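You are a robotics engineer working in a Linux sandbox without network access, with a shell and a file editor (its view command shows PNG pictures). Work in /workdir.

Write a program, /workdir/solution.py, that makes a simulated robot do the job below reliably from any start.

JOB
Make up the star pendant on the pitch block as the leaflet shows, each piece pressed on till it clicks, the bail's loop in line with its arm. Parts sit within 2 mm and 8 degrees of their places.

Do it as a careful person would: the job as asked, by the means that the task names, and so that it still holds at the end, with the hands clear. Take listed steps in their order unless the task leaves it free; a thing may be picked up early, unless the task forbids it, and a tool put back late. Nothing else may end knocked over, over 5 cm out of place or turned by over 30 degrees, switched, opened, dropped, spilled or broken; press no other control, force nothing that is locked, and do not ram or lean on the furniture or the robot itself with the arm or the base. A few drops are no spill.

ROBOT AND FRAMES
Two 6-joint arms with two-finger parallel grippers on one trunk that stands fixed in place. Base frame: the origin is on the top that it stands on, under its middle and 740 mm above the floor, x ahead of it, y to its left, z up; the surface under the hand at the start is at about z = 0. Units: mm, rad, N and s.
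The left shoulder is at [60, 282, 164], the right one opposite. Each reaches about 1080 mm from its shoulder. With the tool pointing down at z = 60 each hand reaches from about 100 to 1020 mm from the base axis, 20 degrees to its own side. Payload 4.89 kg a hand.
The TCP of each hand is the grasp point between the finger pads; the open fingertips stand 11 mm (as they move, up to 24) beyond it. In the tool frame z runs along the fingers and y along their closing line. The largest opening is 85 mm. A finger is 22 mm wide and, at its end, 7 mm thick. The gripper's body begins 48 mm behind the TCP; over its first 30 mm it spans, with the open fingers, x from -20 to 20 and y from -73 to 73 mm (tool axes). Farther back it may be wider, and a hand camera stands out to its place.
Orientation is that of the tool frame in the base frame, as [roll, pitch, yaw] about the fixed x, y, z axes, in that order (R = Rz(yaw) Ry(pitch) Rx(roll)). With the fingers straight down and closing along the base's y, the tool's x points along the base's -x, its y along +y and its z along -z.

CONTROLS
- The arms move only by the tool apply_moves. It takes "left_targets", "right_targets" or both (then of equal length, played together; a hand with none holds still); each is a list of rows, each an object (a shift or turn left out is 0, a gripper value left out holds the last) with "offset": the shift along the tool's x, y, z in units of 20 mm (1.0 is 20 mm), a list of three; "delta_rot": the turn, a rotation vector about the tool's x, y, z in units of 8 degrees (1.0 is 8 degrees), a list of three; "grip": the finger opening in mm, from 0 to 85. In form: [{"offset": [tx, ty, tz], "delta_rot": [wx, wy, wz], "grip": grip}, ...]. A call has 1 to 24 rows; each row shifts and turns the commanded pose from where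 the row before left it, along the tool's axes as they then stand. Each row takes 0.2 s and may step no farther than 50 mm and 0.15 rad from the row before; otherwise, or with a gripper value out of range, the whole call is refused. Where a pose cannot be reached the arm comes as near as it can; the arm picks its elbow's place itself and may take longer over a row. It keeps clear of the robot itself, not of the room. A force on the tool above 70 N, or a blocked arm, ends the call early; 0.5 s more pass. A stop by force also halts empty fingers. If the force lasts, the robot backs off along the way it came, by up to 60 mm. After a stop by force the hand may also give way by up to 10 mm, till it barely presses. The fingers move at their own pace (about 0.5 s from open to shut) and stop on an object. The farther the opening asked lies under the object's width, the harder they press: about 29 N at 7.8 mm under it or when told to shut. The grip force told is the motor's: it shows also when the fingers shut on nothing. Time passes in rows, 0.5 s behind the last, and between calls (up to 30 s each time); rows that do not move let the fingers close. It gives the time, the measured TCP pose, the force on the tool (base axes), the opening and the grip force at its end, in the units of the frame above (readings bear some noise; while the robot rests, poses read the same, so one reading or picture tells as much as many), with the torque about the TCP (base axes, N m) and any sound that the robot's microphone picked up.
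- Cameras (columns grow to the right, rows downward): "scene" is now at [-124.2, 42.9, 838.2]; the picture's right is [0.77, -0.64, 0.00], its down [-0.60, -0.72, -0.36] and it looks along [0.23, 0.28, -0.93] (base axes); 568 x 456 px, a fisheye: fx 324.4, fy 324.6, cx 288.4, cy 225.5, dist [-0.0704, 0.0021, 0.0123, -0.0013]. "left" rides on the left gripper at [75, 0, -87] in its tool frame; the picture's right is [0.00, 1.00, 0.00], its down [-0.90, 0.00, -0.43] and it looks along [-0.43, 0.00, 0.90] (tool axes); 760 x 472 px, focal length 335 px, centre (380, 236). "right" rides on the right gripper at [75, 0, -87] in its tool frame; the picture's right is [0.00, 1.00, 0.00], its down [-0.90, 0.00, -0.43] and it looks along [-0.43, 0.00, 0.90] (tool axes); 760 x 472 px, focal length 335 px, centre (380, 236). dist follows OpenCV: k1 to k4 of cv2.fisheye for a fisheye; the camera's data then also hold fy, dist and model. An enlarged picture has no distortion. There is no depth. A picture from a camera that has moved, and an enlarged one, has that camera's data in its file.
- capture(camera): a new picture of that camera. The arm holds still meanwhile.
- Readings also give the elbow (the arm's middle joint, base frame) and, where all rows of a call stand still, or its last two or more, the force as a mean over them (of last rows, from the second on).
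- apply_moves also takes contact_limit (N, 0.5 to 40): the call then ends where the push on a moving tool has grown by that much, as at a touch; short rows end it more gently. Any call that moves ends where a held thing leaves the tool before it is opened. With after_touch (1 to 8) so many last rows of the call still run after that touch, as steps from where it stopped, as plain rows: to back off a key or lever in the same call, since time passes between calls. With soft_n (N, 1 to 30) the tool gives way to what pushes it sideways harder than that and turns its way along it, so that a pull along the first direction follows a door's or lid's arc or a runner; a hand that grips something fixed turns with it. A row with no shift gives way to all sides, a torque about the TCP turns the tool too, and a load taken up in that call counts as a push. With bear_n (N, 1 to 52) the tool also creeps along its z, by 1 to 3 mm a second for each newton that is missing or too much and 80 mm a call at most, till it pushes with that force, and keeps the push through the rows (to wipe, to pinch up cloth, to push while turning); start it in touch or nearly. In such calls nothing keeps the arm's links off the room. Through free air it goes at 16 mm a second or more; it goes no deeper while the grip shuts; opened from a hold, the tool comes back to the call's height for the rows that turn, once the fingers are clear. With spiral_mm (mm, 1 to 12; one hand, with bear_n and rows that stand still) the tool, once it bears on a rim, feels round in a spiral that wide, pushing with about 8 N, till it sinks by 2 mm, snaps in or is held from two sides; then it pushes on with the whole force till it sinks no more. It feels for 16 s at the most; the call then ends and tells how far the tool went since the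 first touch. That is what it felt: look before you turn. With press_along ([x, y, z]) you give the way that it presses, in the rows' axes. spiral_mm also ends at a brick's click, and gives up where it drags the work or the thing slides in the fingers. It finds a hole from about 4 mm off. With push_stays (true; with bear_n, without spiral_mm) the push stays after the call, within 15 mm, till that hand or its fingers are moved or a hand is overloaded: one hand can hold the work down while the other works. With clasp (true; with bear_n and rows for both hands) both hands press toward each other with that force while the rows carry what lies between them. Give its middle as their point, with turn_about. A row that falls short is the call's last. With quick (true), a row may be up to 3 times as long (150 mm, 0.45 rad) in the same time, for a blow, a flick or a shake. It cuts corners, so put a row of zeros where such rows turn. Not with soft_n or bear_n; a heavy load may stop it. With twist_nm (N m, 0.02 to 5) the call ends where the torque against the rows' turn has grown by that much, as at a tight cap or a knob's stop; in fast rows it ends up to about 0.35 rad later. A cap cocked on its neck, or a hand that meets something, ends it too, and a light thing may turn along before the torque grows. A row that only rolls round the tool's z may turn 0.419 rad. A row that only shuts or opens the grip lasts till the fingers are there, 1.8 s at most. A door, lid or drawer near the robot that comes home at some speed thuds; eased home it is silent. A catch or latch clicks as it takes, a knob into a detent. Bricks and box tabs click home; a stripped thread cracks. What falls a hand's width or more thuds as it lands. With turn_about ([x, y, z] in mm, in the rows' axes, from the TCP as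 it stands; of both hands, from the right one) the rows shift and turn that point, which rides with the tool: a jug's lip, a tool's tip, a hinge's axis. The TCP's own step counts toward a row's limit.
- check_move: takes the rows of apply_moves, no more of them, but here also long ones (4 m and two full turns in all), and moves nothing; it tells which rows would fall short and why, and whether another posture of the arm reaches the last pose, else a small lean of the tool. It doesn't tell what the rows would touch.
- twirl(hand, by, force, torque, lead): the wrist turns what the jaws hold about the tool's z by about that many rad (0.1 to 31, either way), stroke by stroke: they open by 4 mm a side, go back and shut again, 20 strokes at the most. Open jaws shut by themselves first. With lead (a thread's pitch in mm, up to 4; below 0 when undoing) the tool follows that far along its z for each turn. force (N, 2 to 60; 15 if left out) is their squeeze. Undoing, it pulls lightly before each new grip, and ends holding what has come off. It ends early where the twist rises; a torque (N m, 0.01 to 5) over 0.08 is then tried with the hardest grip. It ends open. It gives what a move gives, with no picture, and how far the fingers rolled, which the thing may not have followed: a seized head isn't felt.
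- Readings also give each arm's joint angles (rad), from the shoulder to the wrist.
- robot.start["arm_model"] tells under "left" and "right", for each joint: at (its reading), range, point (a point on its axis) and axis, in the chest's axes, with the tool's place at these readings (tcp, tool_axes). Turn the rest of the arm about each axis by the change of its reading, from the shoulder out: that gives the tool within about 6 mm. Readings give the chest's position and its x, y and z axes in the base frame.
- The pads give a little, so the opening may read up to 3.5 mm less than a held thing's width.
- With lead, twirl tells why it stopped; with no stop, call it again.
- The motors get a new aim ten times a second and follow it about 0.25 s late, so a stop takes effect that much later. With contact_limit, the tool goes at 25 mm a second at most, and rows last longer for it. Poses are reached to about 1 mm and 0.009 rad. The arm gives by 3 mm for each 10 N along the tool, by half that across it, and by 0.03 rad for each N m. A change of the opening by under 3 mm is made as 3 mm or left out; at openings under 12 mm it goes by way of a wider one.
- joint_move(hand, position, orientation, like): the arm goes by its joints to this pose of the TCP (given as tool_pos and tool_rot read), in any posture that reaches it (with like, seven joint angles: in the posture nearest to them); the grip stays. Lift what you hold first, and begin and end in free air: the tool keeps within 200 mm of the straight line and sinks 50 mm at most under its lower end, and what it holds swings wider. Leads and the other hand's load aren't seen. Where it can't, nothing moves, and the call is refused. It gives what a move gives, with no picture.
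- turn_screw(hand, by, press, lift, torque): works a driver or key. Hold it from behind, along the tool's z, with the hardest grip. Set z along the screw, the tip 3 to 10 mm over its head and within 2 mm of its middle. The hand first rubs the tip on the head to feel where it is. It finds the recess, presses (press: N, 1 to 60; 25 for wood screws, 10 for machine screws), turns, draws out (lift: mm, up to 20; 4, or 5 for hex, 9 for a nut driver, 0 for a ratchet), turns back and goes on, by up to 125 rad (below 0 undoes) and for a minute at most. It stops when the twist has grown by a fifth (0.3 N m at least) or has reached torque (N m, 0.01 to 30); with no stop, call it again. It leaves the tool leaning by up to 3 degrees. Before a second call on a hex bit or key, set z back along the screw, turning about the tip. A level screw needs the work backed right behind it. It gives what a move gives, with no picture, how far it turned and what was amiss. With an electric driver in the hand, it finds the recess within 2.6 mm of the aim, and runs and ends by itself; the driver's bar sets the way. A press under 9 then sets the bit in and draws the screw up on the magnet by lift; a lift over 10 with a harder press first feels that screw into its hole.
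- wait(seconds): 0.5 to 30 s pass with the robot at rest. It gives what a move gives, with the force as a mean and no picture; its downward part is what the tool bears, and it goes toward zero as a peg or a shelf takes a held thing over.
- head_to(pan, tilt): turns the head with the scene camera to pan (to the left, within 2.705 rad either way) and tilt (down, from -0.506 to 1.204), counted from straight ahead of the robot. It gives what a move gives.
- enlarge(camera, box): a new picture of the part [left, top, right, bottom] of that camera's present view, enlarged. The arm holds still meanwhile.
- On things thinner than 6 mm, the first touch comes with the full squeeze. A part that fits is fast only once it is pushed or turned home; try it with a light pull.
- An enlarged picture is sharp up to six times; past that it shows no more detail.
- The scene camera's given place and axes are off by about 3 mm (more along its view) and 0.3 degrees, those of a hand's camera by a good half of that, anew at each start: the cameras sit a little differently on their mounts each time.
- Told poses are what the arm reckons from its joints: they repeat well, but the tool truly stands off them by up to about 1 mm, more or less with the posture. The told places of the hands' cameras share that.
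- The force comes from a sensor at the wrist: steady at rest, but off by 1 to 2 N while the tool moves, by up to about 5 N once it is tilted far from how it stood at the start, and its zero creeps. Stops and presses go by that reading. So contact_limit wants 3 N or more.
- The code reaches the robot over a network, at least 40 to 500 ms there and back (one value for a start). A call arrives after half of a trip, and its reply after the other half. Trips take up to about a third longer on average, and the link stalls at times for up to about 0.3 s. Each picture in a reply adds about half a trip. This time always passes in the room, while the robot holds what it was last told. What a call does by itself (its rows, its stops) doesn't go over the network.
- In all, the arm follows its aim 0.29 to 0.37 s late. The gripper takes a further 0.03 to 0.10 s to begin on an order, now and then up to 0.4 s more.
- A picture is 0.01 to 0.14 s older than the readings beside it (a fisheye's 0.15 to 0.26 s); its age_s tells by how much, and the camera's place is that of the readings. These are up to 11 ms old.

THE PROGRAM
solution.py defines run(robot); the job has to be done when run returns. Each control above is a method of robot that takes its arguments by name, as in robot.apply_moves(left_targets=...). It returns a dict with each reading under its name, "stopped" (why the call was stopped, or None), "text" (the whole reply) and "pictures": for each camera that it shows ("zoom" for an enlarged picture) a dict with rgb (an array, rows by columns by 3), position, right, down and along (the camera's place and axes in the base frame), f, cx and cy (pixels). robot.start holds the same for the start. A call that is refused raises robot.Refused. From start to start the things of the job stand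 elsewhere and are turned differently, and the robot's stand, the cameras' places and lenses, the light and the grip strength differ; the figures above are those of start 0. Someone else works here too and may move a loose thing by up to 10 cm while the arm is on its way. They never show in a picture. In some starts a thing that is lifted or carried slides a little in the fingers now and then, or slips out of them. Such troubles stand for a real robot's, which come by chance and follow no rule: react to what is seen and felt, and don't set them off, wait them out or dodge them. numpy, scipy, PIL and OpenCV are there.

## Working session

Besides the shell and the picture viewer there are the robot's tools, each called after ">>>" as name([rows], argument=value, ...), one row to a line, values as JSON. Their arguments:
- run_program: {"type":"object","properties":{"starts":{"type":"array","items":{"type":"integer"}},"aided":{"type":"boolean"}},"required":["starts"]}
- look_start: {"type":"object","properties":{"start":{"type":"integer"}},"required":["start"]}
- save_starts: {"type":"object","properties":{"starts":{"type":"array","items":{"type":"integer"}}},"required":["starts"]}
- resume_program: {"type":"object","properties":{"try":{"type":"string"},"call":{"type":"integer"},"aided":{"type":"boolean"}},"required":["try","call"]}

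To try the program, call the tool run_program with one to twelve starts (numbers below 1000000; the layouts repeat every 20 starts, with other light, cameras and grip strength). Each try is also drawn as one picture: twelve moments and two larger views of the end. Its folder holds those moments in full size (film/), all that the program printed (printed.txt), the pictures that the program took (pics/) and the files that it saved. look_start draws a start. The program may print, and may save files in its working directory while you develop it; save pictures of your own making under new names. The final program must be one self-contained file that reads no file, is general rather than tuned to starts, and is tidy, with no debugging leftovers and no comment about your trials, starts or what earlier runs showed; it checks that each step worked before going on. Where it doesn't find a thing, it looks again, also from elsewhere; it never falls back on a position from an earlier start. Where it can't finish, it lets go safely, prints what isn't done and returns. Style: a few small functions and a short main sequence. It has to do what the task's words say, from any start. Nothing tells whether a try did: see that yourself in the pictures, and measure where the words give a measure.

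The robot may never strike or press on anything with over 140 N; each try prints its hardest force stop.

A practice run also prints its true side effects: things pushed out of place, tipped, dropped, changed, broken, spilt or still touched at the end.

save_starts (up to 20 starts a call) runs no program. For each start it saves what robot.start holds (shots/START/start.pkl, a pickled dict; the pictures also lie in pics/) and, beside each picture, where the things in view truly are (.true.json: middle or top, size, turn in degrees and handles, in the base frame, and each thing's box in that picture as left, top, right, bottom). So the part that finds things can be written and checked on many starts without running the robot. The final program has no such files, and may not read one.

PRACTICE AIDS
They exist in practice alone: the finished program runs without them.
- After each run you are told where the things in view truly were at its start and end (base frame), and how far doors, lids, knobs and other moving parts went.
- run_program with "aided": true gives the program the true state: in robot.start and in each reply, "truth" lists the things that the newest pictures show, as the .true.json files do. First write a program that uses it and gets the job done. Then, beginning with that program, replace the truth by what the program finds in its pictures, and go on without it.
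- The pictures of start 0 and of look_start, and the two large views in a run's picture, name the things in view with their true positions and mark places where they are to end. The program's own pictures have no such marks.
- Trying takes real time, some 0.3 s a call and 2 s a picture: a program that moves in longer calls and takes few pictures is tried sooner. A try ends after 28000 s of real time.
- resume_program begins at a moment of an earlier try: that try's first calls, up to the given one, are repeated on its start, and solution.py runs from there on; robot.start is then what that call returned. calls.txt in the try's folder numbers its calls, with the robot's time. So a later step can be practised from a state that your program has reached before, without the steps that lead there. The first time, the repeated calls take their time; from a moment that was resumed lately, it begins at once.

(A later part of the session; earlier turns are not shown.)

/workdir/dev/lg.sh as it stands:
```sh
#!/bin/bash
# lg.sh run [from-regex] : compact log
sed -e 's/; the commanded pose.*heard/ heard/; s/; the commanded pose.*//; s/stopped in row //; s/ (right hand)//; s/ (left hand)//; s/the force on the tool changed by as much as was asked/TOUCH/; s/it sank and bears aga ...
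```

>>> run_program(starts=[200,201,205,207,211,212,213,216,202,204,206,217], aided=true)

```text
start 200: the program ran to its end; ended at 1320 s after 946 calls; force stops 0; side effects: none; picture: runs/021_start200/film.png
truly, at the start (base frame, mm): pitch block middle [312.0, 141.0, 12.0], turned -87.0 degrees; big silver star middle [303.0, 343.0, 17.0], turned -91.0 degrees; drilled silver ball middle [384.0, -114.0, 4.0], turned 116.0 degrees; drilled silver ball middle [385.0, -72.0, 4.0], turned -29.0 degrees; leaflet middle [535.0, 170.0, 133.0], turned -89.0 degrees; plate tray middle [304.0, 343.0, 7.0], turned -91.0 degrees; stone tray middle [303.0, -75.0, 7.0], turned -90.0 degrees
truly, at the end (base frame, mm): pitch block middle [312.0, 142.0, 12.0], turned -87.0 degrees; big silver star middle [313.0, 142.0, 26.0], turned -87.0 degrees; amethyst middle [314.0, 142.0, 32.0], turned 46.0 degrees; garnet setting middle [289.0, 140.0, 30.0], turned 48.0 degrees; garnet setting middle [339.0, 143.0, 30.0], turned 124.0 degrees; turquoise setting middle [315.0, 117.0, 30.0], turned 24.0 degrees; turquoise setting middle [313.0, 167.0, 30.0], turned -22.0 degrees; moonstone setting middle [273.0, 139.0, 30.0], turned 163.0 degrees; drilled silver ball middle [258.0, 139.0, 28.0], turned -19.0 degrees; drilled silver ball middle [312.0, 183.0, 28.0], turned -154.0 degrees; drilled silver ball middle [316.0, 101.0, 28.0], turned -110.0 degrees; drilled silver ball middle [355.0, 144.0, 28.0], turned -40.0 degrees; bail middle [369.0, 145.0, 34.0], turned -87.0 degrees; stone tray middle [303.0, -76.0, 7.0], turned -90.0 degrees; leaflet middle [535.0, 170.0, 133.0], turned -89.0 degrees
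Trying again: the fingers met something above the garnet
Trying again: the fingers did not get the ball
Trying again: the fingers did not get the ball
The pendant is made up.
calls 946 sim 1320s real 1725s

start 201: the program ran to its end; ended at 1183 s after 710 calls; force stops 0; side effects: none; picture: runs/021_start201/film.png
truly, at the start (base frame, mm): pitch block middle [303.0, 115.0, 12.0], turned -83.0 degrees; big silver star middle [300.0, 307.0, 17.0], turned -90.0 degrees; amethyst middle [362.0, -21.0, 15.0], turned -33.0 degrees; leaflet middle [543.0, 162.0, 133.0], turned -78.0 degrees; stone tray middle [303.0, -75.0, 7.0], turned -90.0 degrees; plate tray middle [301.0, 307.0, 7.0], turned -90.0 degrees
truly, at the end (base frame, mm): pitch block middle [303.0, 114.0, 12.0], turned -84.0 degrees; big silver star middle [304.0, 114.0, 26.0], turned -84.0 degrees; amethyst middle [305.0, 114.0, 32.0], turned 147.0 degrees; garnet setting middle [330.0, 117.0, 30.0], turned 73.0 degrees; garnet setting middle [280.0, 111.0, 30.0], turned -74.0 degrees; turquoise setting middle [302.0, 139.0, 30.0], turned -140.0 degrees; turquoise setting middle [308.0, 89.0, 30.0], turned 159.0 degrees; moonstone setting middle [264.0, 109.0, 30.0], turned 175.0 degrees; drilled silver ball middle [300.0, 155.0, 28.0], turned -173.0 degrees; drilled silver ball middle [249.0, 108.0, 28.0], turned 101.0 degrees; drilled silver ball middle [310.0, 73.0, 28.0], turned -106.0 degrees; drilled silver ball middle [346.0, 119.0, 28.0], turned -93.0 degrees; bail middle [360.0, 120.0, 34.0], turned -84.0 degrees; stone tray middle [303.0, -75.0, 7.0], turned -90.0 degrees; leaflet middle [543.0, 162.0, 133.0], turned -78.0 degrees
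The pendant is made up.
calls 710 sim 1182s real 1488s

start 205: the program ran to its end; ended at 1201 s after 871 calls; force stops 0; side effects: pressed on wally- with the arm or base; picture: runs/021_start205/film.png
truly, at the start (base frame, mm): pitch block middle [199.0, 135.0, 12.0], turned -93.0 degrees; big silver star middle [208.0, 320.0, 17.0], turned -89.0 degrees; leaflet middle [433.0, 84.0, 133.0], turned -83.0 degrees; plate tray middle [209.0, 320.0, 7.0], turned -89.0 degrees
truly, at the end (base frame, mm): pitch block middle [199.0, 135.0, 12.0], turned -93.0 degrees; big silver star middle [200.0, 135.0, 26.0], turned -93.0 degrees; amethyst middle [201.0, 135.0, 32.0], turned -119.0 degrees; garnet setting middle [226.0, 134.0, 30.0], turned -145.0 degrees; garnet setting middle [176.0, 136.0, 30.0], turned 85.0 degrees; turquoise setting middle [200.0, 110.0, 30.0], turned -88.0 degrees; turquoise setting middle [202.0, 160.0, 30.0], turned 129.0 degrees; moonstone setting middle [160.0, 137.0, 30.0], turned 24.0 degrees; drilled silver ball middle [199.0, 94.0, 28.0], turned -116.0 degrees; drilled silver ball middle [242.0, 133.0, 28.0], turned 88.0 degrees; drilled silver ball middle [203.0, 176.0, 28.0], turned 172.0 degrees; drilled silver ball middle [145.0, 138.0, 28.0], turned -162.0 degrees; bail middle [257.0, 133.0, 34.0], turned -92.0 degrees; stone tray middle [203.0, -75.0, 7.0], turned -90.0 degrees
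The pendant is made up.
calls 871 sim 1201s real 1685s

start 207: the program ran to its end; ended at 1092 s after 699 calls; force stops 0; side effects: none; picture: runs/021_start207/film.png
truly, at the start (base frame, mm): pitch block middle [269.0, 104.0, 12.0], turned -93.0 degrees; big silver star middle [262.0, 272.0, 17.0], turned -84.0 degrees; turquoise setting middle [336.0, -205.0, 6.0], turned -127.0 degrees; drilled silver ball middle [335.0, -123.0, 4.0], turned 49.0 degrees; drilled silver ball middle [376.0, -20.0, 5.0], turned 11.0 degrees; leaflet middle [491.0, 36.0, 133.0], turned -97.0 degrees; stone tray middle [253.0, -125.0, 7.0], turned -90.0 degrees
truly, at the end (base frame, mm): pitch block middle [268.0, 102.0, 12.0], turned -93.0 degrees; big silver star middle [269.0, 102.0, 26.0], turned -93.0 degrees; amethyst middle [270.0, 102.0, 32.0], turned 177.0 degrees; garnet setting middle [295.0, 100.0, 30.0], turned 179.0 degrees; garnet setting middle [245.0, 103.0, 30.0], turned -56.0 degrees; turquoise setting middle [269.0, 77.0, 30.0], turned 140.0 degrees; turquoise setting middle [272.0, 127.0, 30.0], turned -25.0 degrees; moonstone setting middle [229.0, 104.0, 30.0], turned 176.0 degrees; drilled silver ball middle [268.0, 61.0, 28.0], turned -44.0 degrees; drilled silver ball middle [311.0, 100.0, 28.0], turned -83.0 degrees; drilled silver ball middle [273.0, 143.0, 28.0], turned -159.0 degrees; drilled silver ball middle [214.0, 105.0, 28.0], turned 53.0 degrees; bail middle [326.0, 99.0, 34.0], turned -93.0 degrees; stone tray middle [253.0, -125.0, 7.0], turned -90.0 degrees; leaflet middle [491.0, 36.0, 133.0], turned -97.0 degrees
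Trying again: the ball did not go into its place
The pendant is made up.
calls 699 sim 1092s real 1533s

start 211: the program ran to its end; ended at 1092 s after 711 calls; force stops 0; side effects: none; picture: runs/021_start211/film.png
truly, at the start (base frame, mm): pitch block middle [317.0, 149.0, 12.0], turned -89.0 degrees; big silver star middle [311.0, 305.0, 17.0], turned -87.0 degrees; amethyst middle [361.0, -138.0, 15.0], turned 159.0 degrees; drilled silver ball middle [385.0, -14.0, 4.0], turned -99.0 degrees; leaflet middle [533.0, 156.0, 133.0], turned -95.0 degrees; plate tray middle [312.0, 305.0, 7.0], turned -87.0 degrees; stone tray middle [303.0, -75.0, 7.0], turned -90.0 degrees
truly, at the end (base frame, mm): pitch block middle [317.0, 149.0, 12.0], turned -88.0 degrees; big silver star middle [318.0, 149.0, 26.0], turned -88.0 degrees; amethyst middle [319.0, 149.0, 32.0], turned -6.0 degrees; garnet setting middle [344.0, 150.0, 30.0], turned -63.0 degrees; garnet setting middle [294.0, 148.0, 30.0], turned 161.0 degrees; turquoise setting middle [318.0, 174.0, 30.0], turned 76.0 degrees; turquoise setting middle [320.0, 124.0, 30.0], turned 139.0 degrees; moonstone setting middle [278.0, 148.0, 30.0], turned 179.0 degrees; drilled silver ball middle [360.0, 150.0, 28.0], turned -155.0 degrees; drilled silver ball middle [320.0, 108.0, 28.0], turned -66.0 degrees; drilled silver ball middle [318.0, 190.0, 28.0], turned 114.0 degrees; drilled silver ball middle [263.0, 147.0, 28.0], turned 158.0 degrees; bail middle [374.0, 151.0, 34.0], turned -88.0 degrees; stone tray middle [303.0, -75.0, 7.0], turned -90.0 degrees; leaflet middle [533.0, 156.0, 133.0], turned -95.0 degrees
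The pendant is made up.
calls 711 sim 1092s real 1479s

start 212: the program ran to its end; ended at 1159 s after 814 calls; force stops 0; side effects: none; picture: runs/021_start212/film.png
truly, at the start (base frame, mm): pitch block middle [318.0, 154.0, 12.0], turned -92.0 degrees; big silver star middle [297.0, 355.0, 17.0], turned -111.0 degrees; amethyst middle [211.0, -204.0, 9.0], turned -79.0 degrees; leaflet middle [546.0, 2.0, 133.0], turned -80.0 degrees; plate tray middle [298.0, 354.0, 7.0], turned -111.0 degrees; stone tray middle [311.0, -70.0, 7.0], turned -89.0 degrees
truly, at the end (base frame, mm): pitch block middle [318.0, 154.0, 12.0], turned -92.0 degrees; big silver star middle [319.0, 154.0, 26.0], turned -92.0 degrees; amethyst middle [320.0, 154.0, 32.0], turned 178.0 degrees; garnet setting middle [345.0, 153.0, 30.0], turned -70.0 degrees; garnet setting middle [295.0, 155.0, 30.0], turned -24.0 degrees; turquoise setting middle [321.0, 179.0, 30.0], turned 172.0 degrees; turquoise setting middle [319.0, 129.0, 30.0], turned -108.0 degrees; moonstone setting middle [279.0, 155.0, 30.0], turned 156.0 degrees; drilled silver ball middle [322.0, 195.0, 28.0], turned -71.0 degrees; drilled silver ball middle [318.0, 113.0, 28.0], turned 20.0 degrees; drilled silver ball middle [264.0, 156.0, 28.0], turned 149.0 degrees; drilled silver ball middle [361.0, 152.0, 28.0], turned 17.0 degrees; bail middle [375.0, 151.0, 34.0], turned -92.0 degrees; stone tray middle [311.0, -70.0, 7.0], turned -89.0 degrees; leaflet middle [546.0, 2.0, 133.0], turned -80.0 degrees
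The pendant is made up.
calls 814 sim 1159s real 1621s

start 213: the program ran to its end; ended at 1474 s after 922 calls; force stops 0; side effects: none; picture: runs/021_start213/film.png
truly, at the start (base frame, mm): pitch block middle [267.0, 124.0, 12.0], turned -99.0 degrees; big silver star middle [271.0, 309.0, 17.0], turned -88.0 degrees; leaflet middle [491.0, 65.0, 133.0], turned -97.0 degrees; plate tray middle [272.0, 309.0, 7.0], turned -88.0 degrees
truly, at the end (base frame, mm): pitch block middle [267.0, 124.0, 12.0], turned -99.0 degrees; big silver star middle [268.0, 124.0, 26.0], turned -99.0 degrees; amethyst middle [269.0, 124.0, 32.0], turned -12.0 degrees; garnet setting middle [244.0, 127.0, 30.0], turned 59.0 degrees; garnet setting middle [294.0, 120.0, 30.0], turned -121.0 degrees; turquoise setting middle [265.0, 99.0, 30.0], turned -69.0 degrees; turquoise setting middle [273.0, 148.0, 30.0], turned 150.0 degrees; moonstone setting middle [229.0, 130.0, 30.0], turned 173.0 degrees; drilled silver ball middle [275.0, 164.0, 28.0], turned 132.0 degrees; drilled silver ball middle [214.0, 132.0, 28.0], turned -12.0 degrees; drilled silver ball middle [263.0, 83.0, 28.0], turned -122.0 degrees; drilled silver ball middle [310.0, 117.0, 28.0], turned 101.0 degrees; bail middle [324.0, 115.0, 34.0], turned -98.0 degrees; stone tray middle [253.0, -75.0, 7.0], turned -90.0 degrees
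Trying again: the fingers met something above the garnet
The pendant is made up.
calls 922 sim 1474s real 1857s

start 216: the program ran to its end; ended at 205 s after 131 calls; force stops 0; side effects: none; picture: runs/021_start216/film.png
truly, at the start (base frame, mm): pitch block middle [318.0, 146.0, 12.0], turned -97.0 degrees; big silver star middle [296.0, 337.0, 17.0], turned -89.0 degrees; amethyst middle [180.0, -124.0, 9.0], turned -164.0 degrees; leaflet middle [527.0, 109.0, 133.0], turned -88.0 degrees; plate tray middle [297.0, 337.0, 7.0], turned -89.0 degrees
truly, at the end (base frame, mm): pitch block middle [317.0, 146.0, 12.0], turned -97.0 degrees; big silver star middle [318.0, 146.0, 26.0], turned -97.0 degrees; garnet setting middle [270.0, -33.0, 12.0], turned 52.0 degrees; garnet setting middle [255.0, -63.0, 12.0], turned 172.0 degrees; turquoise setting middle [362.0, -86.0, 12.0], turned 167.0 degrees; turquoise setting middle [243.0, -156.0, 12.0], turned -130.0 degrees; moonstone setting middle [255.0, 26.0, 5.0], turned 2.0 degrees; drilled silver ball middle [326.0, -103.0, 10.0], turned -104.0 degrees; drilled silver ball middle [282.0, -143.0, 10.0], turned 113.0 degrees; drilled silver ball middle [332.0, -129.0, 10.0], turned -160.0 degrees; drilled silver ball middle [259.0, -98.0, 10.0], turned -124.0 degrees; bail middle [221.0, 0.0, 3.0], turned 11.0 degrees; leaflet middle [527.0, 109.0, 133.0], turned -88.0 degrees; stone tray middle [303.0, -75.0, 7.0], turned -90.0 degrees
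Stopped: no loose amethyst was found
Not fitted: amethyst, garnet, garnet, turquoise, turquoise, moonstone, ball, ball, ball, ball, bail
calls 131 sim 204s real 268s

start 202: the program ran to its end; ended at 865 s after 606 calls; force stops 0; side effects: none; picture: runs/021_start202/film.png
truly, at the start (base frame, mm): pitch block middle [318.0, 119.0, 12.0], turned -94.0 degrees; big silver star middle [314.0, 310.0, 17.0], turned -71.0 degrees; drilled silver ball middle [382.0, 19.0, 4.0], turned -97.0 degrees; leaflet middle [544.0, 101.0, 133.0], turned -93.0 degrees; plate tray middle [315.0, 310.0, 7.0], turned -71.0 degrees; stone tray middle [303.0, -95.0, 7.0], turned -78.0 degrees
truly, at the end (base frame, mm): pitch block middle [318.0, 119.0, 12.0], turned -94.0 degrees; big silver star middle [319.0, 119.0, 26.0], turned -94.0 degrees; amethyst middle [320.0, 119.0, 32.0], turned 164.0 degrees; garnet setting middle [295.0, 120.0, 30.0], turned 47.0 degrees; garnet setting middle [345.0, 117.0, 30.0], turned -131.0 degrees; turquoise setting middle [322.0, 144.0, 30.0], turned 172.0 degrees; turquoise setting middle [319.0, 94.0, 30.0], turned -141.0 degrees; moonstone setting middle [279.0, 121.0, 30.0], turned 154.0 degrees; drilled silver ball middle [318.0, 78.0, 28.0], turned 127.0 degrees; drilled silver ball middle [361.0, 116.0, 28.0], turned 69.0 degrees; drilled silver ball middle [264.0, 122.0, 28.0], turned 111.0 degrees; drilled silver ball middle [323.0, 160.0, 28.0], turned -178.0 degrees; bail middle [376.0, 115.0, 34.0], turned -94.0 degrees; stone tray middle [303.0, -95.0, 7.0], turned -78.0 degrees
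The pendant is made up.
calls 606 sim 865s real 1192s

start 204: the program ran to its end; ended at 1143 s after 772 calls; force stops 0; side effects: none; picture: runs/021_start204/film.png
truly, at the start (base frame, mm): pitch block middle [323.0, 144.0, 12.0], turned -91.0 degrees; big silver star middle [293.0, 354.0, 17.0], turned -106.0 degrees; leaflet middle [548.0, 199.0, 133.0], turned -96.0 degrees
truly, at the end (base frame, mm): pitch block middle [323.0, 144.0, 12.0], turned -91.0 degrees; big silver star middle [324.0, 144.0, 26.0], turned -91.0 degrees; amethyst middle [325.0, 144.0, 32.0], turned 69.0 degrees; garnet setting middle [300.0, 144.0, 30.0], turned -169.0 degrees; garnet setting middle [350.0, 143.0, 30.0], turned -43.0 degrees; turquoise setting middle [325.0, 119.0, 30.0], turned -75.0 degrees; turquoise setting middle [326.0, 169.0, 30.0], turned 67.0 degrees; moonstone setting middle [284.0, 144.0, 30.0], turned -115.0 degrees; drilled silver ball middle [326.0, 185.0, 28.0], turned 24.0 degrees; drilled silver ball middle [366.0, 143.0, 28.0], turned -174.0 degrees; drilled silver ball middle [269.0, 144.0, 28.0], turned 68.0 degrees; drilled silver ball middle [325.0, 103.0, 28.0], turned 40.0 degrees; bail middle [381.0, 143.0, 34.0], turned -90.0 degrees; stone tray middle [303.0, -75.0, 7.0], turned -90.0 degrees; leaflet middle [548.0, 199.0, 133.0], turned -96.0 degrees
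Trying again: stopped in row 5 (right hand): the held thing left the tool; the commanded pose is now the measured one
Trying again: the fingers did not get the turquoise
Trying again: stopped in row 24 (right hand): the held thing left the tool; the commanded pose is now the measured one
The pendant is made up.
calls 772 sim 1143s real 1475s

start 206: the program ran to its end; ended at 995 s after 655 calls; force stops 1, the hardest at 70 N; side effects: none; picture: runs/021_start206/film.png
truly, at the start (base frame, mm): pitch block middle [303.0, 110.0, 12.0], turned -94.0 degrees; big silver star middle [337.0, 357.0, 17.0], turned -81.0 degrees; amethyst middle [249.0, -133.0, 15.0], turned 150.0 degrees; leaflet middle [549.0, 153.0, 133.0], turned -89.0 degrees; plate tray middle [338.0, 357.0, 7.0], turned -81.0 degrees; stone tray middle [303.0, -75.0, 7.0], turned -90.0 degrees
truly, at the end (base frame, mm): pitch block middle [304.0, 110.0, 12.0], turned -94.0 degrees; big silver star middle [305.0, 110.0, 26.0], turned -94.0 degrees; amethyst middle [306.0, 110.0, 32.0], turned 149.0 degrees; garnet setting middle [331.0, 108.0, 30.0], turned -23.0 degrees; garnet setting middle [281.0, 111.0, 30.0], turned 49.0 degrees; turquoise setting middle [307.0, 135.0, 30.0], turned -36.0 degrees; turquoise setting middle [304.0, 85.0, 30.0], turned 105.0 degrees; moonstone setting middle [265.0, 113.0, 30.0], turned 160.0 degrees; drilled silver ball middle [309.0, 151.0, 28.0], turned 133.0 degrees; drilled silver ball middle [347.0, 107.0, 28.0], turned -25.0 degrees; drilled silver ball middle [303.0, 69.0, 28.0], turned 64.0 degrees; drilled silver ball middle [250.0, 114.0, 28.0], turned 156.0 degrees; bail middle [361.0, 106.0, 34.0], turned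 -95.0 degrees; stone tray middle [303.0, -75.0, 7.0], turned -90.0 degrees; leaflet middle [549.0, 153.0, 133.0], turned -89.0 degrees
The pendant is made up.
calls 655 sim 995s real 1330s

start 217: the program ran to its end; ended at 1422 s after 880 calls; force stops 0; side effects: none; picture: runs/021_start217/film.png
truly, at the start (base frame, mm): pitch block middle [319.0, 126.0, 12.0], turned 91.0 degrees; big silver star middle [301.0, 358.0, 17.0], turned -99.0 degrees; amethyst middle [248.0, -104.0, 15.0], turned 155.0 degrees; turquoise setting middle [354.0, -49.0, 12.0], turned -47.0 degrees; drilled silver ball middle [353.0, -175.0, 4.0], turned 3.0 degrees; leaflet middle [519.0, 139.0, 133.0], turned -91.0 degrees; plate tray middle [302.0, 357.0, 7.0], turned -99.0 degrees; stone tray middle [303.0, -75.0, 7.0], turned -90.0 degrees
truly, at the end (base frame, mm): pitch block middle [319.0, 125.0, 12.0], turned 91.0 degrees; big silver star middle [318.0, 125.0, 26.0], turned 91.0 degrees; amethyst middle [317.0, 125.0, 32.0], turned 142.0 degrees; garnet setting middle [292.0, 125.0, 30.0], turned 46.0 degrees; garnet setting middle [342.0, 126.0, 30.0], turned -35.0 degrees; turquoise setting middle [318.0, 100.0, 30.0], turned 130.0 degrees; turquoise setting middle [317.0, 150.0, 30.0], turned -155.0 degrees; moonstone setting middle [358.0, 126.0, 30.0], turned -24.0 degrees; drilled silver ball middle [316.0, 166.0, 28.0], turned -167.0 degrees; drilled silver ball middle [373.0, 126.0, 28.0], turned 131.0 degrees; drilled silver ball middle [318.0, 84.0, 28.0], turned 5.0 degrees; drilled silver ball middle [276.0, 124.0, 28.0], turned 110.0 degrees; bail middle [262.0, 124.0, 34.0], turned 91.0 degrees; stone tray middle [303.0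, -75.0, 7.0], turned -90.0 degrees; leaflet middle [519.0, 139.0, 133.0], turned -91.0 degrees
Trying again: the fingers did not get the amethyst
Trying again: the ball did not go into its place
The pendant is made up.
calls 880 sim 1422s real 1738s
```

```bash
cd /workdir/dev; ls src; wc src/*; cat lg2.sh; ls ../runs | tail -20
```

```text
a_head.py
b_hand.py
c_outline.py
d_shapes.py
e_bench.py
f_looking.py
g_grasps.py
h_steps.py
i_star.py
j_main.py
zdev.py
   82   388  2756 src/a_head.py
  146   818  7271 src/b_hand.py
  123   738  5802 src/c_outline.py
  179  1317  9819 src/d_shapes.py
  116   770  5989 src/e_bench.py
  135   826  6549 src/f_looking.py
   85   611  4345 src/g_grasps.py
  225  1277 10040 src/h_steps.py
   74   338  2915 src/i_star.py
   30    82   945 src/j_main.py
   91   595  5222 src/zdev.py
 1286  7760 61653 total
#!/bin/bash
/workdir/dev/lg.sh $1 | grep -v -e fit_outline -e ' grip ' -e 'TRUTH None' -e "fit_piece" | sed -e 's/ sil0.0[3-6]@[-0-9,]*//g; s/drilled silver //; s/ setting//' | cut -c1-200
018_start209
018_start211
018_start212
018_start213
018_start216
018_start218
018_start219
020_start213
021_start200
021_start201
021_start202
021_start204
021_start205
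021_start206
021_start207
021_start211
021_start212
021_start213
021_start216
021_start217
```

```bash
cd /workdir/dev; cat src/a_head.py src/b_hand.py
```

```text
"""Make up the star pendant on the pitch block.

Lengths are in mm and angles in degrees. A pose is (x, y, z, yaw) in the base frame. The star's own
frame has its origin in the bezel and its y toward the bail. A piece's origin is the middle of its base.
"""
import re
from collections import namedtuple

import cv2
import numpy as np
from scipy import ndimage, optimize
from scipy.spatial.transform import Rotation

LEAFLET_STEPS = [("amethyst", 0, 0), ("garnet", 0, 25), ("garnet", 0, -25), ("turquoise", 25, 0), ("turquoise", -25, 0),
                 ("moonstone", 0, -41), ("ball", 0, 41), ("ball", 41, 0), ("ball", -41, 0), ("ball", 0, -56),
                 ("bail", 0, 55.5)]
FELT_Z, STAR_ON_TRAY_Z, PITCH_Z, STAR_Z = 6.0, 14.3, 23.7, 24.2
UP = np.array([0.0, 0.0, 1.0])
CAMERA_AT = np.array([75.0, 0.0, -87.0])
CAMERA_AXES = Rotation.from_euler("zy", [90, -25.5], degrees=True).as_matrix()

Aim = namedtuple("Aim", "point yaw tilt at", defaults=(0.0, 0.0, np.zeros(3)))
Spot = namedtuple("Spot", "colour point strength")
Piece = namedtuple("Piece", "kind base heading tip")
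Grasp = namedtuple("Grasp", "point yaw tilt at width")


class Setback(Exception):
    """A step went wrong and may be tried again; the message says how."""


class Failure(Exception):
    """The job cannot go on."""


def turn(axis, degrees):
    return Rotation.from_euler(axis, degrees, degrees=True).as_matrix()


def unit(v):
    return v / np.linalg.norm(v, axis=-1, keepdims=True)


def wrap(angle):
    return (angle + 180) % 360 - 180


def apart(a, b):
    """The level distance between points."""
    return np.linalg.norm(np.asarray(a)[..., :2] - np.asarray(b)[..., :2], axis=-1)


def placed(pose, points):
    """Points of a thing with this pose, in the base frame."""
    return np.asarray(points, float) @ turn("z", pose[3]).T + pose[:3]


def lean(heading, tip):
    """Axes of a piece that is tipped by `tip` toward `heading`."""
    return turn("z", heading) @ turn("y", tip)


def attitude(yaw, tilt=0.0):
    """Tool axes: fingers down, then leant so that the camera rises, then turned about the vertical."""
    return lean(yaw, tilt) * [-1, 1, -1]


def tool_pose(point, yaw, tilt, at):
    """The TCP's position and axes when the tool's point `at` is at `point`."""
    return point - attitude(yaw, tilt) @ at, attitude(yaw, tilt)


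def pad_point(x, depth, width, y=0.0):
    """The tool point that lies `depth` behind the fingertips at this opening."""
    return np.array([x, y, np.sqrt(57.5 ** 2 - (width / 2 - 5.7) ** 2) - 33.0 - depth])


def sight_point(distance, aside):
    """The tool point at this distance from the camera, `aside` degrees from the tool's z toward the fingers."""
    return CAMERA_AT + turn("y", -aside) @ UP * distance


# Hands and their cameras

class View:
    """A picture of a hand camera. Its pose is taken from the tool's, so that eye and fingers err alike."""

    def __init__(self, picture, hand):
        self.rgb = picture["rgb"].astype(np.float32)
        self.f, self.centre = picture["f"], np.array([picture["cx"], picture["cy"]]) - 0.5
        self.told_axes, self.told_origin = hand.rot @ CAMERA_AXES, hand.where(CAMERA_AT)
        self.correct(hand.mount)

    def correct(self, mount):
        self.origin = self.told_origin + self.told_axes @ mount[:3]
        self.axes = self.told_axes @ Rotation.from_rotvec(mount[3:], degrees=True).as_matrix()

    def project(self, points):
        q = (points - self.origin) @ self.axes
        return self.centre + self.f * q[..., :2] / q[..., 2:]

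    def lift(self, pixels, z):
        """The points at height z that these pixels show."""
        rays = (pixels - self.centre) / self.f @ self.axes[:, :2].T + self.axes[:, 2]
        return self.origin + rays * ((z - self.origin[2]) / rays[..., 2])[..., None]

    def sample(self, image, points):
        pixels = self.project(points).astype(np.float32)
        return cv2.remap(image, pixels, None, cv2.INTER_LINEAR, borderValue=(np.nan,) * 3)

    def plan(self, z, reach, step):
        """A level grid round the picture's middle (x grows with the column, y with the row) and its colours."""
        steps = np.arange(-reach, reach, step)
        grid = self.lift(np.array([380, 236]), z) + np.dstack([*np.meshgrid(steps, steps), np.zeros((len(steps),) * 2)])
        return grid, self.sample(self.rgb, grid)


class Hand:
    """One arm. Moves name a point `at` of the tool and the place where it is to go."""

    def __init__(self, robot, side):
        self.robot, self.side = robot, side
        self.foot = np.array(robot.start["arm_model"][side]["point"][0][:2])
        self.mount, self.lag, self.clicked, self.yaw = np.zeros(6), np.zeros(3), False, 0.0
        self.read(robot.start)
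        self.asked = self.yaw, self.tilt

    def read(self, reply):
        self.pos = np.array(reply[self.side + "_tool_pos"], float)
        self.rot = Rotation.from_euler("xyz", reply[self.side + "_tool_rot"]).as_matrix()
        self.yaw += wrap(np.degrees(np.arctan2(-self.rot[0, 1], self.rot[1, 1])) - self.yaw)
        self.tilt = np.degrees(np.arctan2(self.rot[2, 0], -self.rot[2, 2]))
        self.width, self.squeeze = reply[self.side + "_width"], reply[self.side + "_gripper_force"]
        self.force = np.array(reply[self.side + "_ft_force"], float)
        self.clicked |= bool(re.search("heard:.*(snap|click)", reply["text"]))

    def where(self, at):
        return self.pos + self.rot @ at

    def bearing(self, point):
        """The yaw that is the middle of the wrist's range at this point."""
        x, y = point[:2] - self.foot
        return np.degrees(np.arctan2(y, x) + np.sign(self.foot[1]) * np.arcsin(133 / max(np.hypot(x, y), 133)))

    def wound(self, yaw, point):
        """The same yaw, counted within the wrist's range."""
        return self.bearing(point) + wrap(yaw - self.bearing(point))

    def path(self, aims, step=40.0, turn_step=7.0):
        """Poses of the TCP, as (position, axes), on straight legs through these aims."""
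        poses, yaw, tilt = [(self.pos, self.rot)], self.yaw, self.tilt
        for aim in aims:
            pos, rot = poses[-1]
            slant = Rotation.from_matrix(attitude(yaw, tilt).T @ rot).as_rotvec()
            start, end = np.r_[pos + rot @ aim.at, yaw, tilt, slant], np.r_[aim.point, aim.yaw, aim.tilt, 0, 0, 0]
            swing = np.linalg.norm((end - start)[3:5]) + np.degrees(np.linalg.norm(slant))
            way = np.linalg.norm((end - start)[:3]) + np.radians(swing) * np.linalg.norm(aim.at)
            for station in np.linspace(start, end, int(max(way / step, swing / turn_step)) + 2)[1:]:
                rot = attitude(*station[3:5]) @ Rotation.from_rotvec(station[5:]).as_matrix()
                poses.append((station[:3] - rot @ aim.at, rot))
            yaw, tilt = aim.yaw, aim.tilt
        return poses[1:]

    def rows(self, poses):
        """Rows count from the commanded pose, which leads the measured one by `lag`."""
        return [{"offset": list(rot.T @ (new_pos - pos) / 20),
                 "delta_rot": list(Rotation.from_matrix(rot.T @ new_rot).as_rotvec(degrees=True) / 8)}
                for (pos, rot), (new_pos, new_rot) in zip([(self.pos + self.lag, self.rot)] + poses, poses)]

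    def reaches(self, *aims):
        rows = self.rows(self.path(aims, 150, 40))[:24]
        return "fall short" not in self.robot.check_move(**{self.side + "_targets": rows})["text"]

    def play(self, rows, **options):
        """Run rows; returns why they were stopped, if they were."""
        for first in range(0, len(rows), 24):
            reply = self.robot.apply_moves(**{self.side + "_targets": rows[first:first + 24]}, **options)
            self.read(reply)
            if reply["stopped"]:
                return reply["stopped"]

    def follow(self, aims, step=40.0, **options):
        poses = self.path(aims, step)
        stopped = self.play(self.rows(poses) + [{}], **options)
        short = poses[-1][0] - self.pos
        self.asked, self.lag = aims[-1][1:3], 0.7 * short * (not stopped and np.linalg.norm(short) < 2)
        return stopped

    def move(self, point, yaw=None, tilt=None, at=np.zeros(3), step=40.0, **options):
        """A yaw or tilt that is left out stays as it was last asked."""
        yaw, tilt = (old if new is None else new for old, new in zip(self.asked, (yaw, tilt)))
        return self.follow([Aim(np.asarray(point, float), yaw, tilt, at)], step, **options)

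    def lower(self, point, at, step=2.0, yaw=None):
        """Go down gently till something is touched; returns how far above the point that was."""
        self.move(point, yaw, at=at, step=step, contact_limit=3.5)
        return self.where(at)[2] - point[2]

    def press(self, forces, idle):
        """Bear down in steps till a click is heard, and yield to what pushes sideways; `idle` is the force in free air."""
        for force in forces:
            if not self.clicked:
                give = np.clip((self.force - idle) / 5, -1.2, 1.2) * [1, 1, 0]
                self.play([{"offset": list(self.rot.T @ give / 20)}] + [{}] * 4, bear_n=force)
        self.play([{}] * 4, bear_n=max(idle[2], 0) + 3)

    def rise(self, by):
        self.move(self.pos + UP * by, self.yaw, self.tilt, step=12)

    def grip(self, width):
        self.play([{"grip": float(width)}, {}])

    def holds(self):
        return self.width > 1.5 and self.squeeze > 5

    def look(self, point, zoom):
        """An enlarged picture centred on `point`, as far as the camera's field allows."""
        q = (point - self.where(CAMERA_AT)) @ self.rot @ CAMERA_AXES
        size = np.array([760, 472])
        half = size / 2 / zoom
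        centre = np.clip(size / 2 + 335 * q[:2] / q[2], half, size - half)
        box = [int(round(v)) for v in (*(centre - half), *(centre + half))]
        return View(self.robot.enlarge(camera=self.side, box=box)["pictures"]["zoom"], self)

    def look_down(self, zoom):
        return self.look(self.where(CAMERA_AT) - UP * 100, zoom)
```

```bash
cd /workdir/dev; cat src/c_outline.py src/d_shapes.py
```

```text
# Flat things: the recess, the star, the tray's felt and the leaflet's foot

def star_outline(inset, starts, ends):
    """Points and outward normals along the sides of the four arms."""
    points, normals = [], []
    for angle, waist, start, end in zip((0, 90, 180, 270), (46, 46, 61.5, 46), starts, ends):
        along = np.arange(start, end, 1.0)
        half = 4.65 + 11.8 * (np.maximum(waist - along, 0) / (waist - 16.45)) ** 2.2
        for side in (1, -1):
            normal = unit(np.column_stack([side + 0 * half, -np.gradient(half), 0 * half]))
            point = np.column_stack([side * half, along, 0 * half]) - inset * normal
            points.append(point @ turn("z", angle).T)
            normals.append(normal @ turn("z", angle).T)
    return np.vstack(points), np.vstack(normals)


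def rectangle(half_x, half_y):
    """Points and outward normals round a rectangle."""
    points, normals = [], []
    for angle, (reach, half) in zip((0, 90, 180, 270), [(half_x, half_y), (half_y, half_x)] * 2):
        along = np.arange(-half, half, 1.5)
        points.append(np.column_stack([reach + 0 * along, along, 0 * along]) @ turn("z", angle).T)
        normals.append(np.tile(turn("z", angle)[:, 0], (len(along), 1)))
    return np.vstack(points), np.vstack(normals)


RECESS = star_outline(0.0, [17.5] * 4, (70, 60, 72, 60))
RECESS_ENDS = star_outline(0.0, (66, 52, 67, 52), (73, 62, 74, 62))
STAR = star_outline(0.45, [17.5] * 4, (59, 45, 61, 45))
PITCH = tuple(map(np.vstack, zip(RECESS, rectangle(63, 74))))
FELT = rectangle(85.7, 65.7)
LEAFLET_FOOT = tuple(part[:280] for part in rectangle(0, 210))


def brightness(rgb):
    return np.sqrt(rgb[..., 1] + rgb[..., 2])


def darkness(rgb):
    return -np.sqrt(rgb[..., 0])


def edge_field(image):
    """Each pixel's edge direction as a doubled angle, and its squared strength."""
    down, right = np.nan_to_num(np.gradient(image.reshape(*image.shape[:2], -1), axis=(0, 1)))
    return np.dstack([(right ** 2 - down ** 2).sum(-1), (2 * right * down).sum(-1)]), (right ** 2 + down ** 2).sum(-1)


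def search_outline(view, outline, z, yaws, faint=0.06, avoid=None):
    """The pose in which an outline best meets the edges anywhere in a picture, and how well."""
    grid, rgb = view.plan(z, 450, 1.8)
    field, strength = edge_field(cv2.GaussianBlur(np.log(rgb + 20), (0, 0), 0.8))
    field = (field / (strength + faint ** 2)[..., None]).astype(np.float32)
    if avoid is not None:
        field[apart(grid, avoid) < 85] = 0
    half = int(np.linalg.norm(outline[0], axis=1).max() / 1.8) + 1
    best = None, -1
    for yaw in yaws:
        points, normals = (part @ turn("z", yaw).T for part in outline)
        columns, rows = np.rint(points[:, :2].T / 1.8 + half).astype(int)
        angle = 2 * np.arctan2(normals[:, 1], normals[:, 0])
        pattern = np.zeros((2 * half + 1, 2 * half + 1, 2), np.float32)
        np.add.at(pattern, (rows, columns), np.column_stack([np.cos(angle), np.sin(angle)]) / len(angle))
        _, score, _, (column, row) = cv2.minMaxLoc(cv2.matchTemplate(field, pattern, cv2.TM_CCORR))
        if score > best[1]:
            best = np.r_[grid[row + half, column + half], yaw], score
    return best


def outline_in(view, outline, pose, depth):
    """The outline as the view sees it: the far walls of a recess show their foot."""
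    points, normals = placed(pose, outline[0]), outline[1] @ turn("z", pose[3]).T
    points[((view.origin - points) * normals).sum(1) < 0, 2] -= depth
    return points, normals


def edges_in(view, image, points, normals, reach):
    """For each point, the pixel of the steepest fall along its normal, and whether there is one."""
    steps = np.arange(-reach - 0.3, reach + 0.31, 0.04)
    tracks = points[:, None] + normals[:, None] * steps[:, None]
    fall = -ndimage.gaussian_filter1d(view.sample(image, tracks), 3, axis=1, order=1, mode="nearest")
    seen = np.isfinite(fall).all(1)
    fall = np.nan_to_num(fall)
    seen &= fall.max(1) > 0.25 * np.percentile(fall.max(1), 80)
    return view.project(tracks[np.arange(len(points)), fall.argmax(1)]), seen


def fit_outline(views, outline, pose, channel=brightness, depth=0.0, hand=None, reaches=(4.0, 1.5, 0.6)):
    """Fit an outline's pose at its known height and, if a hand is given, the mount of that hand's camera.

    Returns the pose and the share of the outline that was found in its place."""
    images = [channel(view.rgb) for view in views]
    guess = np.r_[pose, hand.mount] if hand else np.array(pose, float)
    prior = np.array([0.01, 0.01, 0.01, 0.01, 0.05, 0.05, 0.05, 0.5, 0.5, 0.5])[:len(guess)]

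    def pose_of(x):
        return np.r_[x[:2], pose[2], x[3]]

    def misses(x):
        found = []
        for view, (pixels, seen) in zip(views, edges):
            if hand:
                view.correct(x[4:])
            points, normals = outline_in(view, outline, pose_of(x), depth)
            found.append(((view.lift(pixels, points[:, 2]) - points) * normals).sum(1)[seen])
        return np.concatenate(found)

    x = guess
    for reach in reaches:
        edges = [edges_in(view, image, *outline_in(view, outline, pose_of(x), depth), reach) for view, image in zip(views, images)]
        x = optimize.least_squares(lambda x: np.r_[misses(x), prior * (x - guess)], x, loss="cauchy", f_scale=reach / 4).x
    share = (abs(misses(x)) < 0.6 * reaches[-1]).sum() / len(views) / len(outline[0])
    if hand:
        hand.mount = x[4:]
    return pose_of(x), share


def fit_either_way(views, outline, pose, depth=0.0, reach=0.6):
    """Fit an outline that looks much the same when turned half round."""
    fits = [fit_outline(views, outline, pose + [0, 0, 0, flip], depth=depth, reaches=(4.0, 1.5, reach)) for flip in (0, 180)]
    return max(fits, key=lambda fit: fit[1])


# The small pieces

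def lathe(profile, metal):
    """Surface points of a turned part: rows of place, normal and whether it is polished metal."""
    rows = []
    for a, b in zip(np.array(profile, float)[:-1], np.array(profile, float)[1:]):
        outward, upward = unit(b - a)[::-1] * [1, -1]
        for r, z in np.linspace(a, b, int(np.linalg.norm(b - a) / 0.12) + 1, endpoint=False):
            angles = np.linspace(0, 2 * np.pi, int(r * 50) + 1, endpoint=False)
            x, y = np.cos(angles), np.sin(angles)
            rows.append(np.column_stack([r * x, r * y, z + 0 * x, outward * x, outward * y, upward + 0 * x, metal + 0 * x]))
    return np.vstack(rows).astype(np.float32)


def arc(radius, height, z, start=0, end=90, middle=0):
    angles = np.radians(np.linspace(start, end, 25))
    return list(zip(middle + radius * np.cos(angles), z + height * np.sin(angles)))


def cup(radius, height, top=0):
    return lathe(BORE + [(radius - 0.5, 0), (radius, 0.5), (radius, height - 0.4), (radius - 0.4, height), (top, height)], 1)


BALL_RADIUS, BALL_CENTRE = 4.95, 3.75
BORE = [(0, 4), (1.15, 4), (1.15, 1), (2.15, 0)]
LOOP = lathe(arc(1.35, 1.35, 0, -180, 180, 4.7), 1)[:, [2, 1, 0, 5, 4, 3, 6]] + np.float32([0, 0, 12.6, 0, 0, 0, 0])
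SETTING = np.vstack([cup(6, 7.5, 5.2), lathe(arc(5.2, 4.7, 7.5), 0)])
SHAPES = {
    "amethyst": lathe([(0, 0), (9.5, 0), (10.3, 0.8)] + arc(10.3, 6.15, 10.2), 0),
    "garnet": SETTING,
    "turquoise": SETTING,
    "moonstone": np.vstack([cup(4.92, 7.85, 4.3), lathe(arc(4.3, 4.25, 7.85), 0)]),
    "ball": lathe(BORE + arc(BALL_RADIUS, BALL_RADIUS, BALL_CENTRE, -49.2), 1),
    "bail": np.vstack([cup(4.12, 7.7), LOOP]),
}
RESTS = {"amethyst": (0, 90, 169, 180), "ball": (0,), "bail": (0, 101)}
SILVER = ("moonstone", "ball", "bail")


def colour_of(kind):
    return "silver" if kind in SILVER else kind


def cloud(piece):
    """A thinned set of the piece's surface points."""
    return SHAPES[piece.kind][::61, :3] @ lean(piece.heading, piece.tip).T + piece.base


def tints(rgb):
    """How much each pixel shows each stone's colour, from 0 to 1; the picture's usual brightness is 1."""
    red, green, blue = cv2.GaussianBlur(rgb, (0, 0), 1.0).transpose(2, 0, 1)
    excess = {"garnet": red - 2.2 * np.maximum(green, blue), "turquoise": np.minimum(green, blue) - 1.5 * red,
              "amethyst": np.minimum(red, blue) - 1.4 * green}
    return {colour: np.clip(20 * more / (red + green + blue + 0.3), 0, 1) for colour, more in excess.items()}


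def spots_in(view):
    """Places that may be pieces: small patches of a stone's colour, and small bright ones."""
    grid, rgb = view.plan(9.0, 240, 0.5)
    inside = ndimage.minimum_filter(np.isfinite(rgb[..., 0]), 9)
    rgb = np.nan_to_num(rgb) / np.median(rgb[inside], 0).mean()
    maps = {colour: cv2.morphologyEx(image, cv2.MORPH_TOPHAT, np.ones((51, 51))) for colour, image in tints(rgb).items()}
    white, lines = (rgb * np.float32([1, 1, 1.1])).min(-1), 0
    for angle in range(0, 180, 15):
        end = np.rint(25 * turn("z", angle)[:2, 0]).astype(int)
        line = cv2.line(np.zeros((51, 51), np.uint8), tuple(25 - end), tuple(25 + end), 1)
        lines = np.maximum(lines, cv2.morphologyEx(white, cv2.MORPH_OPEN, line))
    maps["silver"] = np.clip(white - lines - 0.1, 0, 0.6)
    spots = []
    for colour, image in maps.items():
        image = cv2.GaussianBlur(image * inside, (0, 0), 10 if colour == "amethyst" else 6)
        peaks = (image == ndimage.maximum_filter(image, 17)) & (image > (0.03 if colour == "silver" else 0.1))
        spots += [Spot(colour, point, strength) for point, strength in zip(grid[peaks], image[peaks])]
    return spots


def sharp_edges(image, blur, faint):
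    """Directions of the sharp edges, as doubled angles; faint ones count nearly as much as strong ones."""
    field, strength = edge_field(cv2.GaussianBlur(image, (0, 0), blur) - cv2.GaussianBlur(image, (0, 0), 2.5 * blur))
    return field / (ndimage.maximum_filter(strength, 7) + faint ** 2)[..., None]


def features(view, colour):
    """A close-up's edges and its patches of this colour, at half size."""
    image = np.log(view.rgb + 15)
    patches = image[..., 2] if colour == "silver" else tints(view.rgb / np.median(view.rgb))[colour] + image[..., 0] / 50
    return [cv2.resize(part, (380, 236), interpolation=cv2.INTER_AREA) for part in (sharp_edges(image, 1.1, 0.008), patches)]


def sketch(view, piece):
    """The features that a piece would show, and the corner of that part of the halved picture.

    Polished metal is pale where it mirrors the room above the table."""
    shape, axes, eye = SHAPES[piece.kind], lean(piece.heading, piece.tip), unit(view.origin - piece.base)
    shape = shape[shape[:, 3:6] @ (axes.T @ eye) > -0.1]
    shape = shape[np.argsort(shape[:, :3] @ (axes.T @ eye))]
    normals, metal = shape[:, 3:6] @ axes.T, shape[:, 6]
    pale = (2 * (normals @ eye) * normals[:, 2] - eye[2] > -0.25) * (piece.kind in SILVER)
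    pixels = np.rint((view.project(shape[:, :3] @ axes.T + piece.base) - 0.5) / 2).astype(int)
    corner = pixels.min(0) - 10
    shade, patches = np.zeros((2, *(pixels.max(0) - corner + 11)[::-1]), np.float32)
    columns, rows = (pixels - corner).T
    shade[rows, columns], patches[rows, columns] = 2 - metal + 0.7 * normals @ eye, np.maximum(1 - metal, pale)
    return sharp_edges(shade, 0.7, 0.06), patches, corner


def match(views, seen, guesses, side, up, step):
    """The guess that best meets the features seen when shifted within `side` and `up`: its score and the piece."""
    across, upward = np.arange(-side, side + 1e-6, step), np.arange(-up, up + 1e-6, step)
    shifts = np.stack(np.meshgrid(across, across, upward), -1).reshape(len(across), -1, 3)
    moves = [(view.project(guesses[0].base + shifts) - view.project(guesses[0].base)) / 2 for view in views]
    best = -np.inf, None
    for guess in guesses:
        total = 0
        for view, (seen_edges, seen_patches), move in zip(views, seen, moves):
            edges, patches, corner = sketch(view, guess)
            scores = cv2.matchTemplate(seen_edges, edges, cv2.TM_CCORR) - 0.12 * np.linalg.norm(edges, axis=-1).sum()
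            scores += 60 * cv2.matchTemplate(seen_patches, patches, cv2.TM_CCOEFF_NORMED)
            total += cv2.remap(scores, (move + corner).astype(np.float32), None, cv2.INTER_CUBIC, borderValue=-99) / len(views)
        if total.max() > best[0]:
            best = total.max(), guess._replace(base=guess.base + shifts.reshape(-1, 3)[total.argmax()])
    return best


def resting(kind, heading, tip, point):
    """A piece that lies on the floor at this point."""
    points = SHAPES[kind][:, :3] @ lean(heading, tip).T
    return Piece(kind, point - [*(points.min(0) + points.max(0))[:2] / 2, points[:, 2].min()], heading, tip)


def middle(piece):
    """The point of the floor under the middle of a piece."""
    return piece.base - resting(piece.kind, piece.heading, piece.tip, np.zeros(3)).base


def fit_piece(views, seen, kind, point):
    """How a piece of this kind would lie near this point of the floor: its score and the piece."""
    guesses = [resting(kind, heading, tip, point) for tip in RESTS.get(kind, (0, 90))
               for heading in (range(0, 360, 15) if 0 < tip < 180 else range(0, 180, 15) if kind == "bail" else [0])]
    _, rough = match(views, seen, guesses, 8, 1.25, 0.25)
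    swings = np.arange(-9, 10, 1.5) if 0 < rough.tip < 180 or kind == "bail" else [0]
    return match(views, seen, [resting(kind, rough.heading + swing, rough.tip, middle(rough)) for swing in swings], 0.8, 0.6, 0.05)


def flat_edges(view, centre, axes):
    """For each of these axes of a ball, how plainly a view shows the rims of its flat and of its bore."""
    image = np.log(view.rgb + 15).mean(-1)
    slopes = np.dstack(np.gradient(cv2.GaussianBlur(image, (0, 0), 1) - cv2.GaussianBlur(image, (0, 0), 2))[::-1])
    slopes /= ndimage.maximum_filter(np.linalg.norm(slopes, axis=-1), 5)[..., None] + 0.015
    eye, total = unit(view.origin - centre), 0
    near = unit(eye - axes * (axes @ eye)[:, None])
    for radius, side in [(radius, side) for radius in (3.31, 2.13) for side in (0, 2.1, -2.1)]:
        swing = side + np.linspace(-0.9, 0.9, 30)[:, None, None]
        pixels = view.project(centre - BALL_CENTRE * axes + radius * (np.cos(swing) * near + np.sin(swing) * np.cross(axes, near)))
        normals = unit(np.gradient(pixels, axis=0))[..., ::-1] * [1, -1]
        falls = [(cv2.remap(slopes, np.float32(pixels + normals * off), None, cv2.INTER_LINEAR) * normals).sum(-1).mean(0)
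                 for off in np.linspace(-4, 4, 13)]
        in_sight = axes @ eye < (0.3 if radius > 3 and not side else -0.3)
        total += np.where(in_sight, np.abs(falls).max(0) - 0.285, 0)
    return total


def ball_attitude(views, ball):
    """A ball shows its flat only when it has tipped over."""
    leans = [(heading, tip) for tip in range(69, 180, 8) for heading in np.arange(0, 360, 4 / np.sin(np.radians(tip)))]
    axes = np.array([lean(*pair)[:, 2] for pair in leans])
    scores = np.mean([flat_edges(view, ball.base + UP * BALL_CENTRE, axes) for view in views], 0)
    return Piece("ball", ball.base, *leans[scores.argmax()]) if scores.max() > 0.08 else ball


def identify(views, colour, point):
    """The piece that the close-ups show near this point of the floor, if any."""
    seen = [features(view, colour) for view in views]
    score, piece = max((fit_piece(views, seen, kind, point) for kind in (SILVER if colour == "silver" else [colour])), key=lambda fit: fit[0])
    if score > 22:
        centre = np.r_[middle(piece)[:2], point[2]]
        piece = ball_attitude(views, piece) if piece.kind == "ball" else piece
        return resting(piece.kind, piece.heading, piece.tip, centre)
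```

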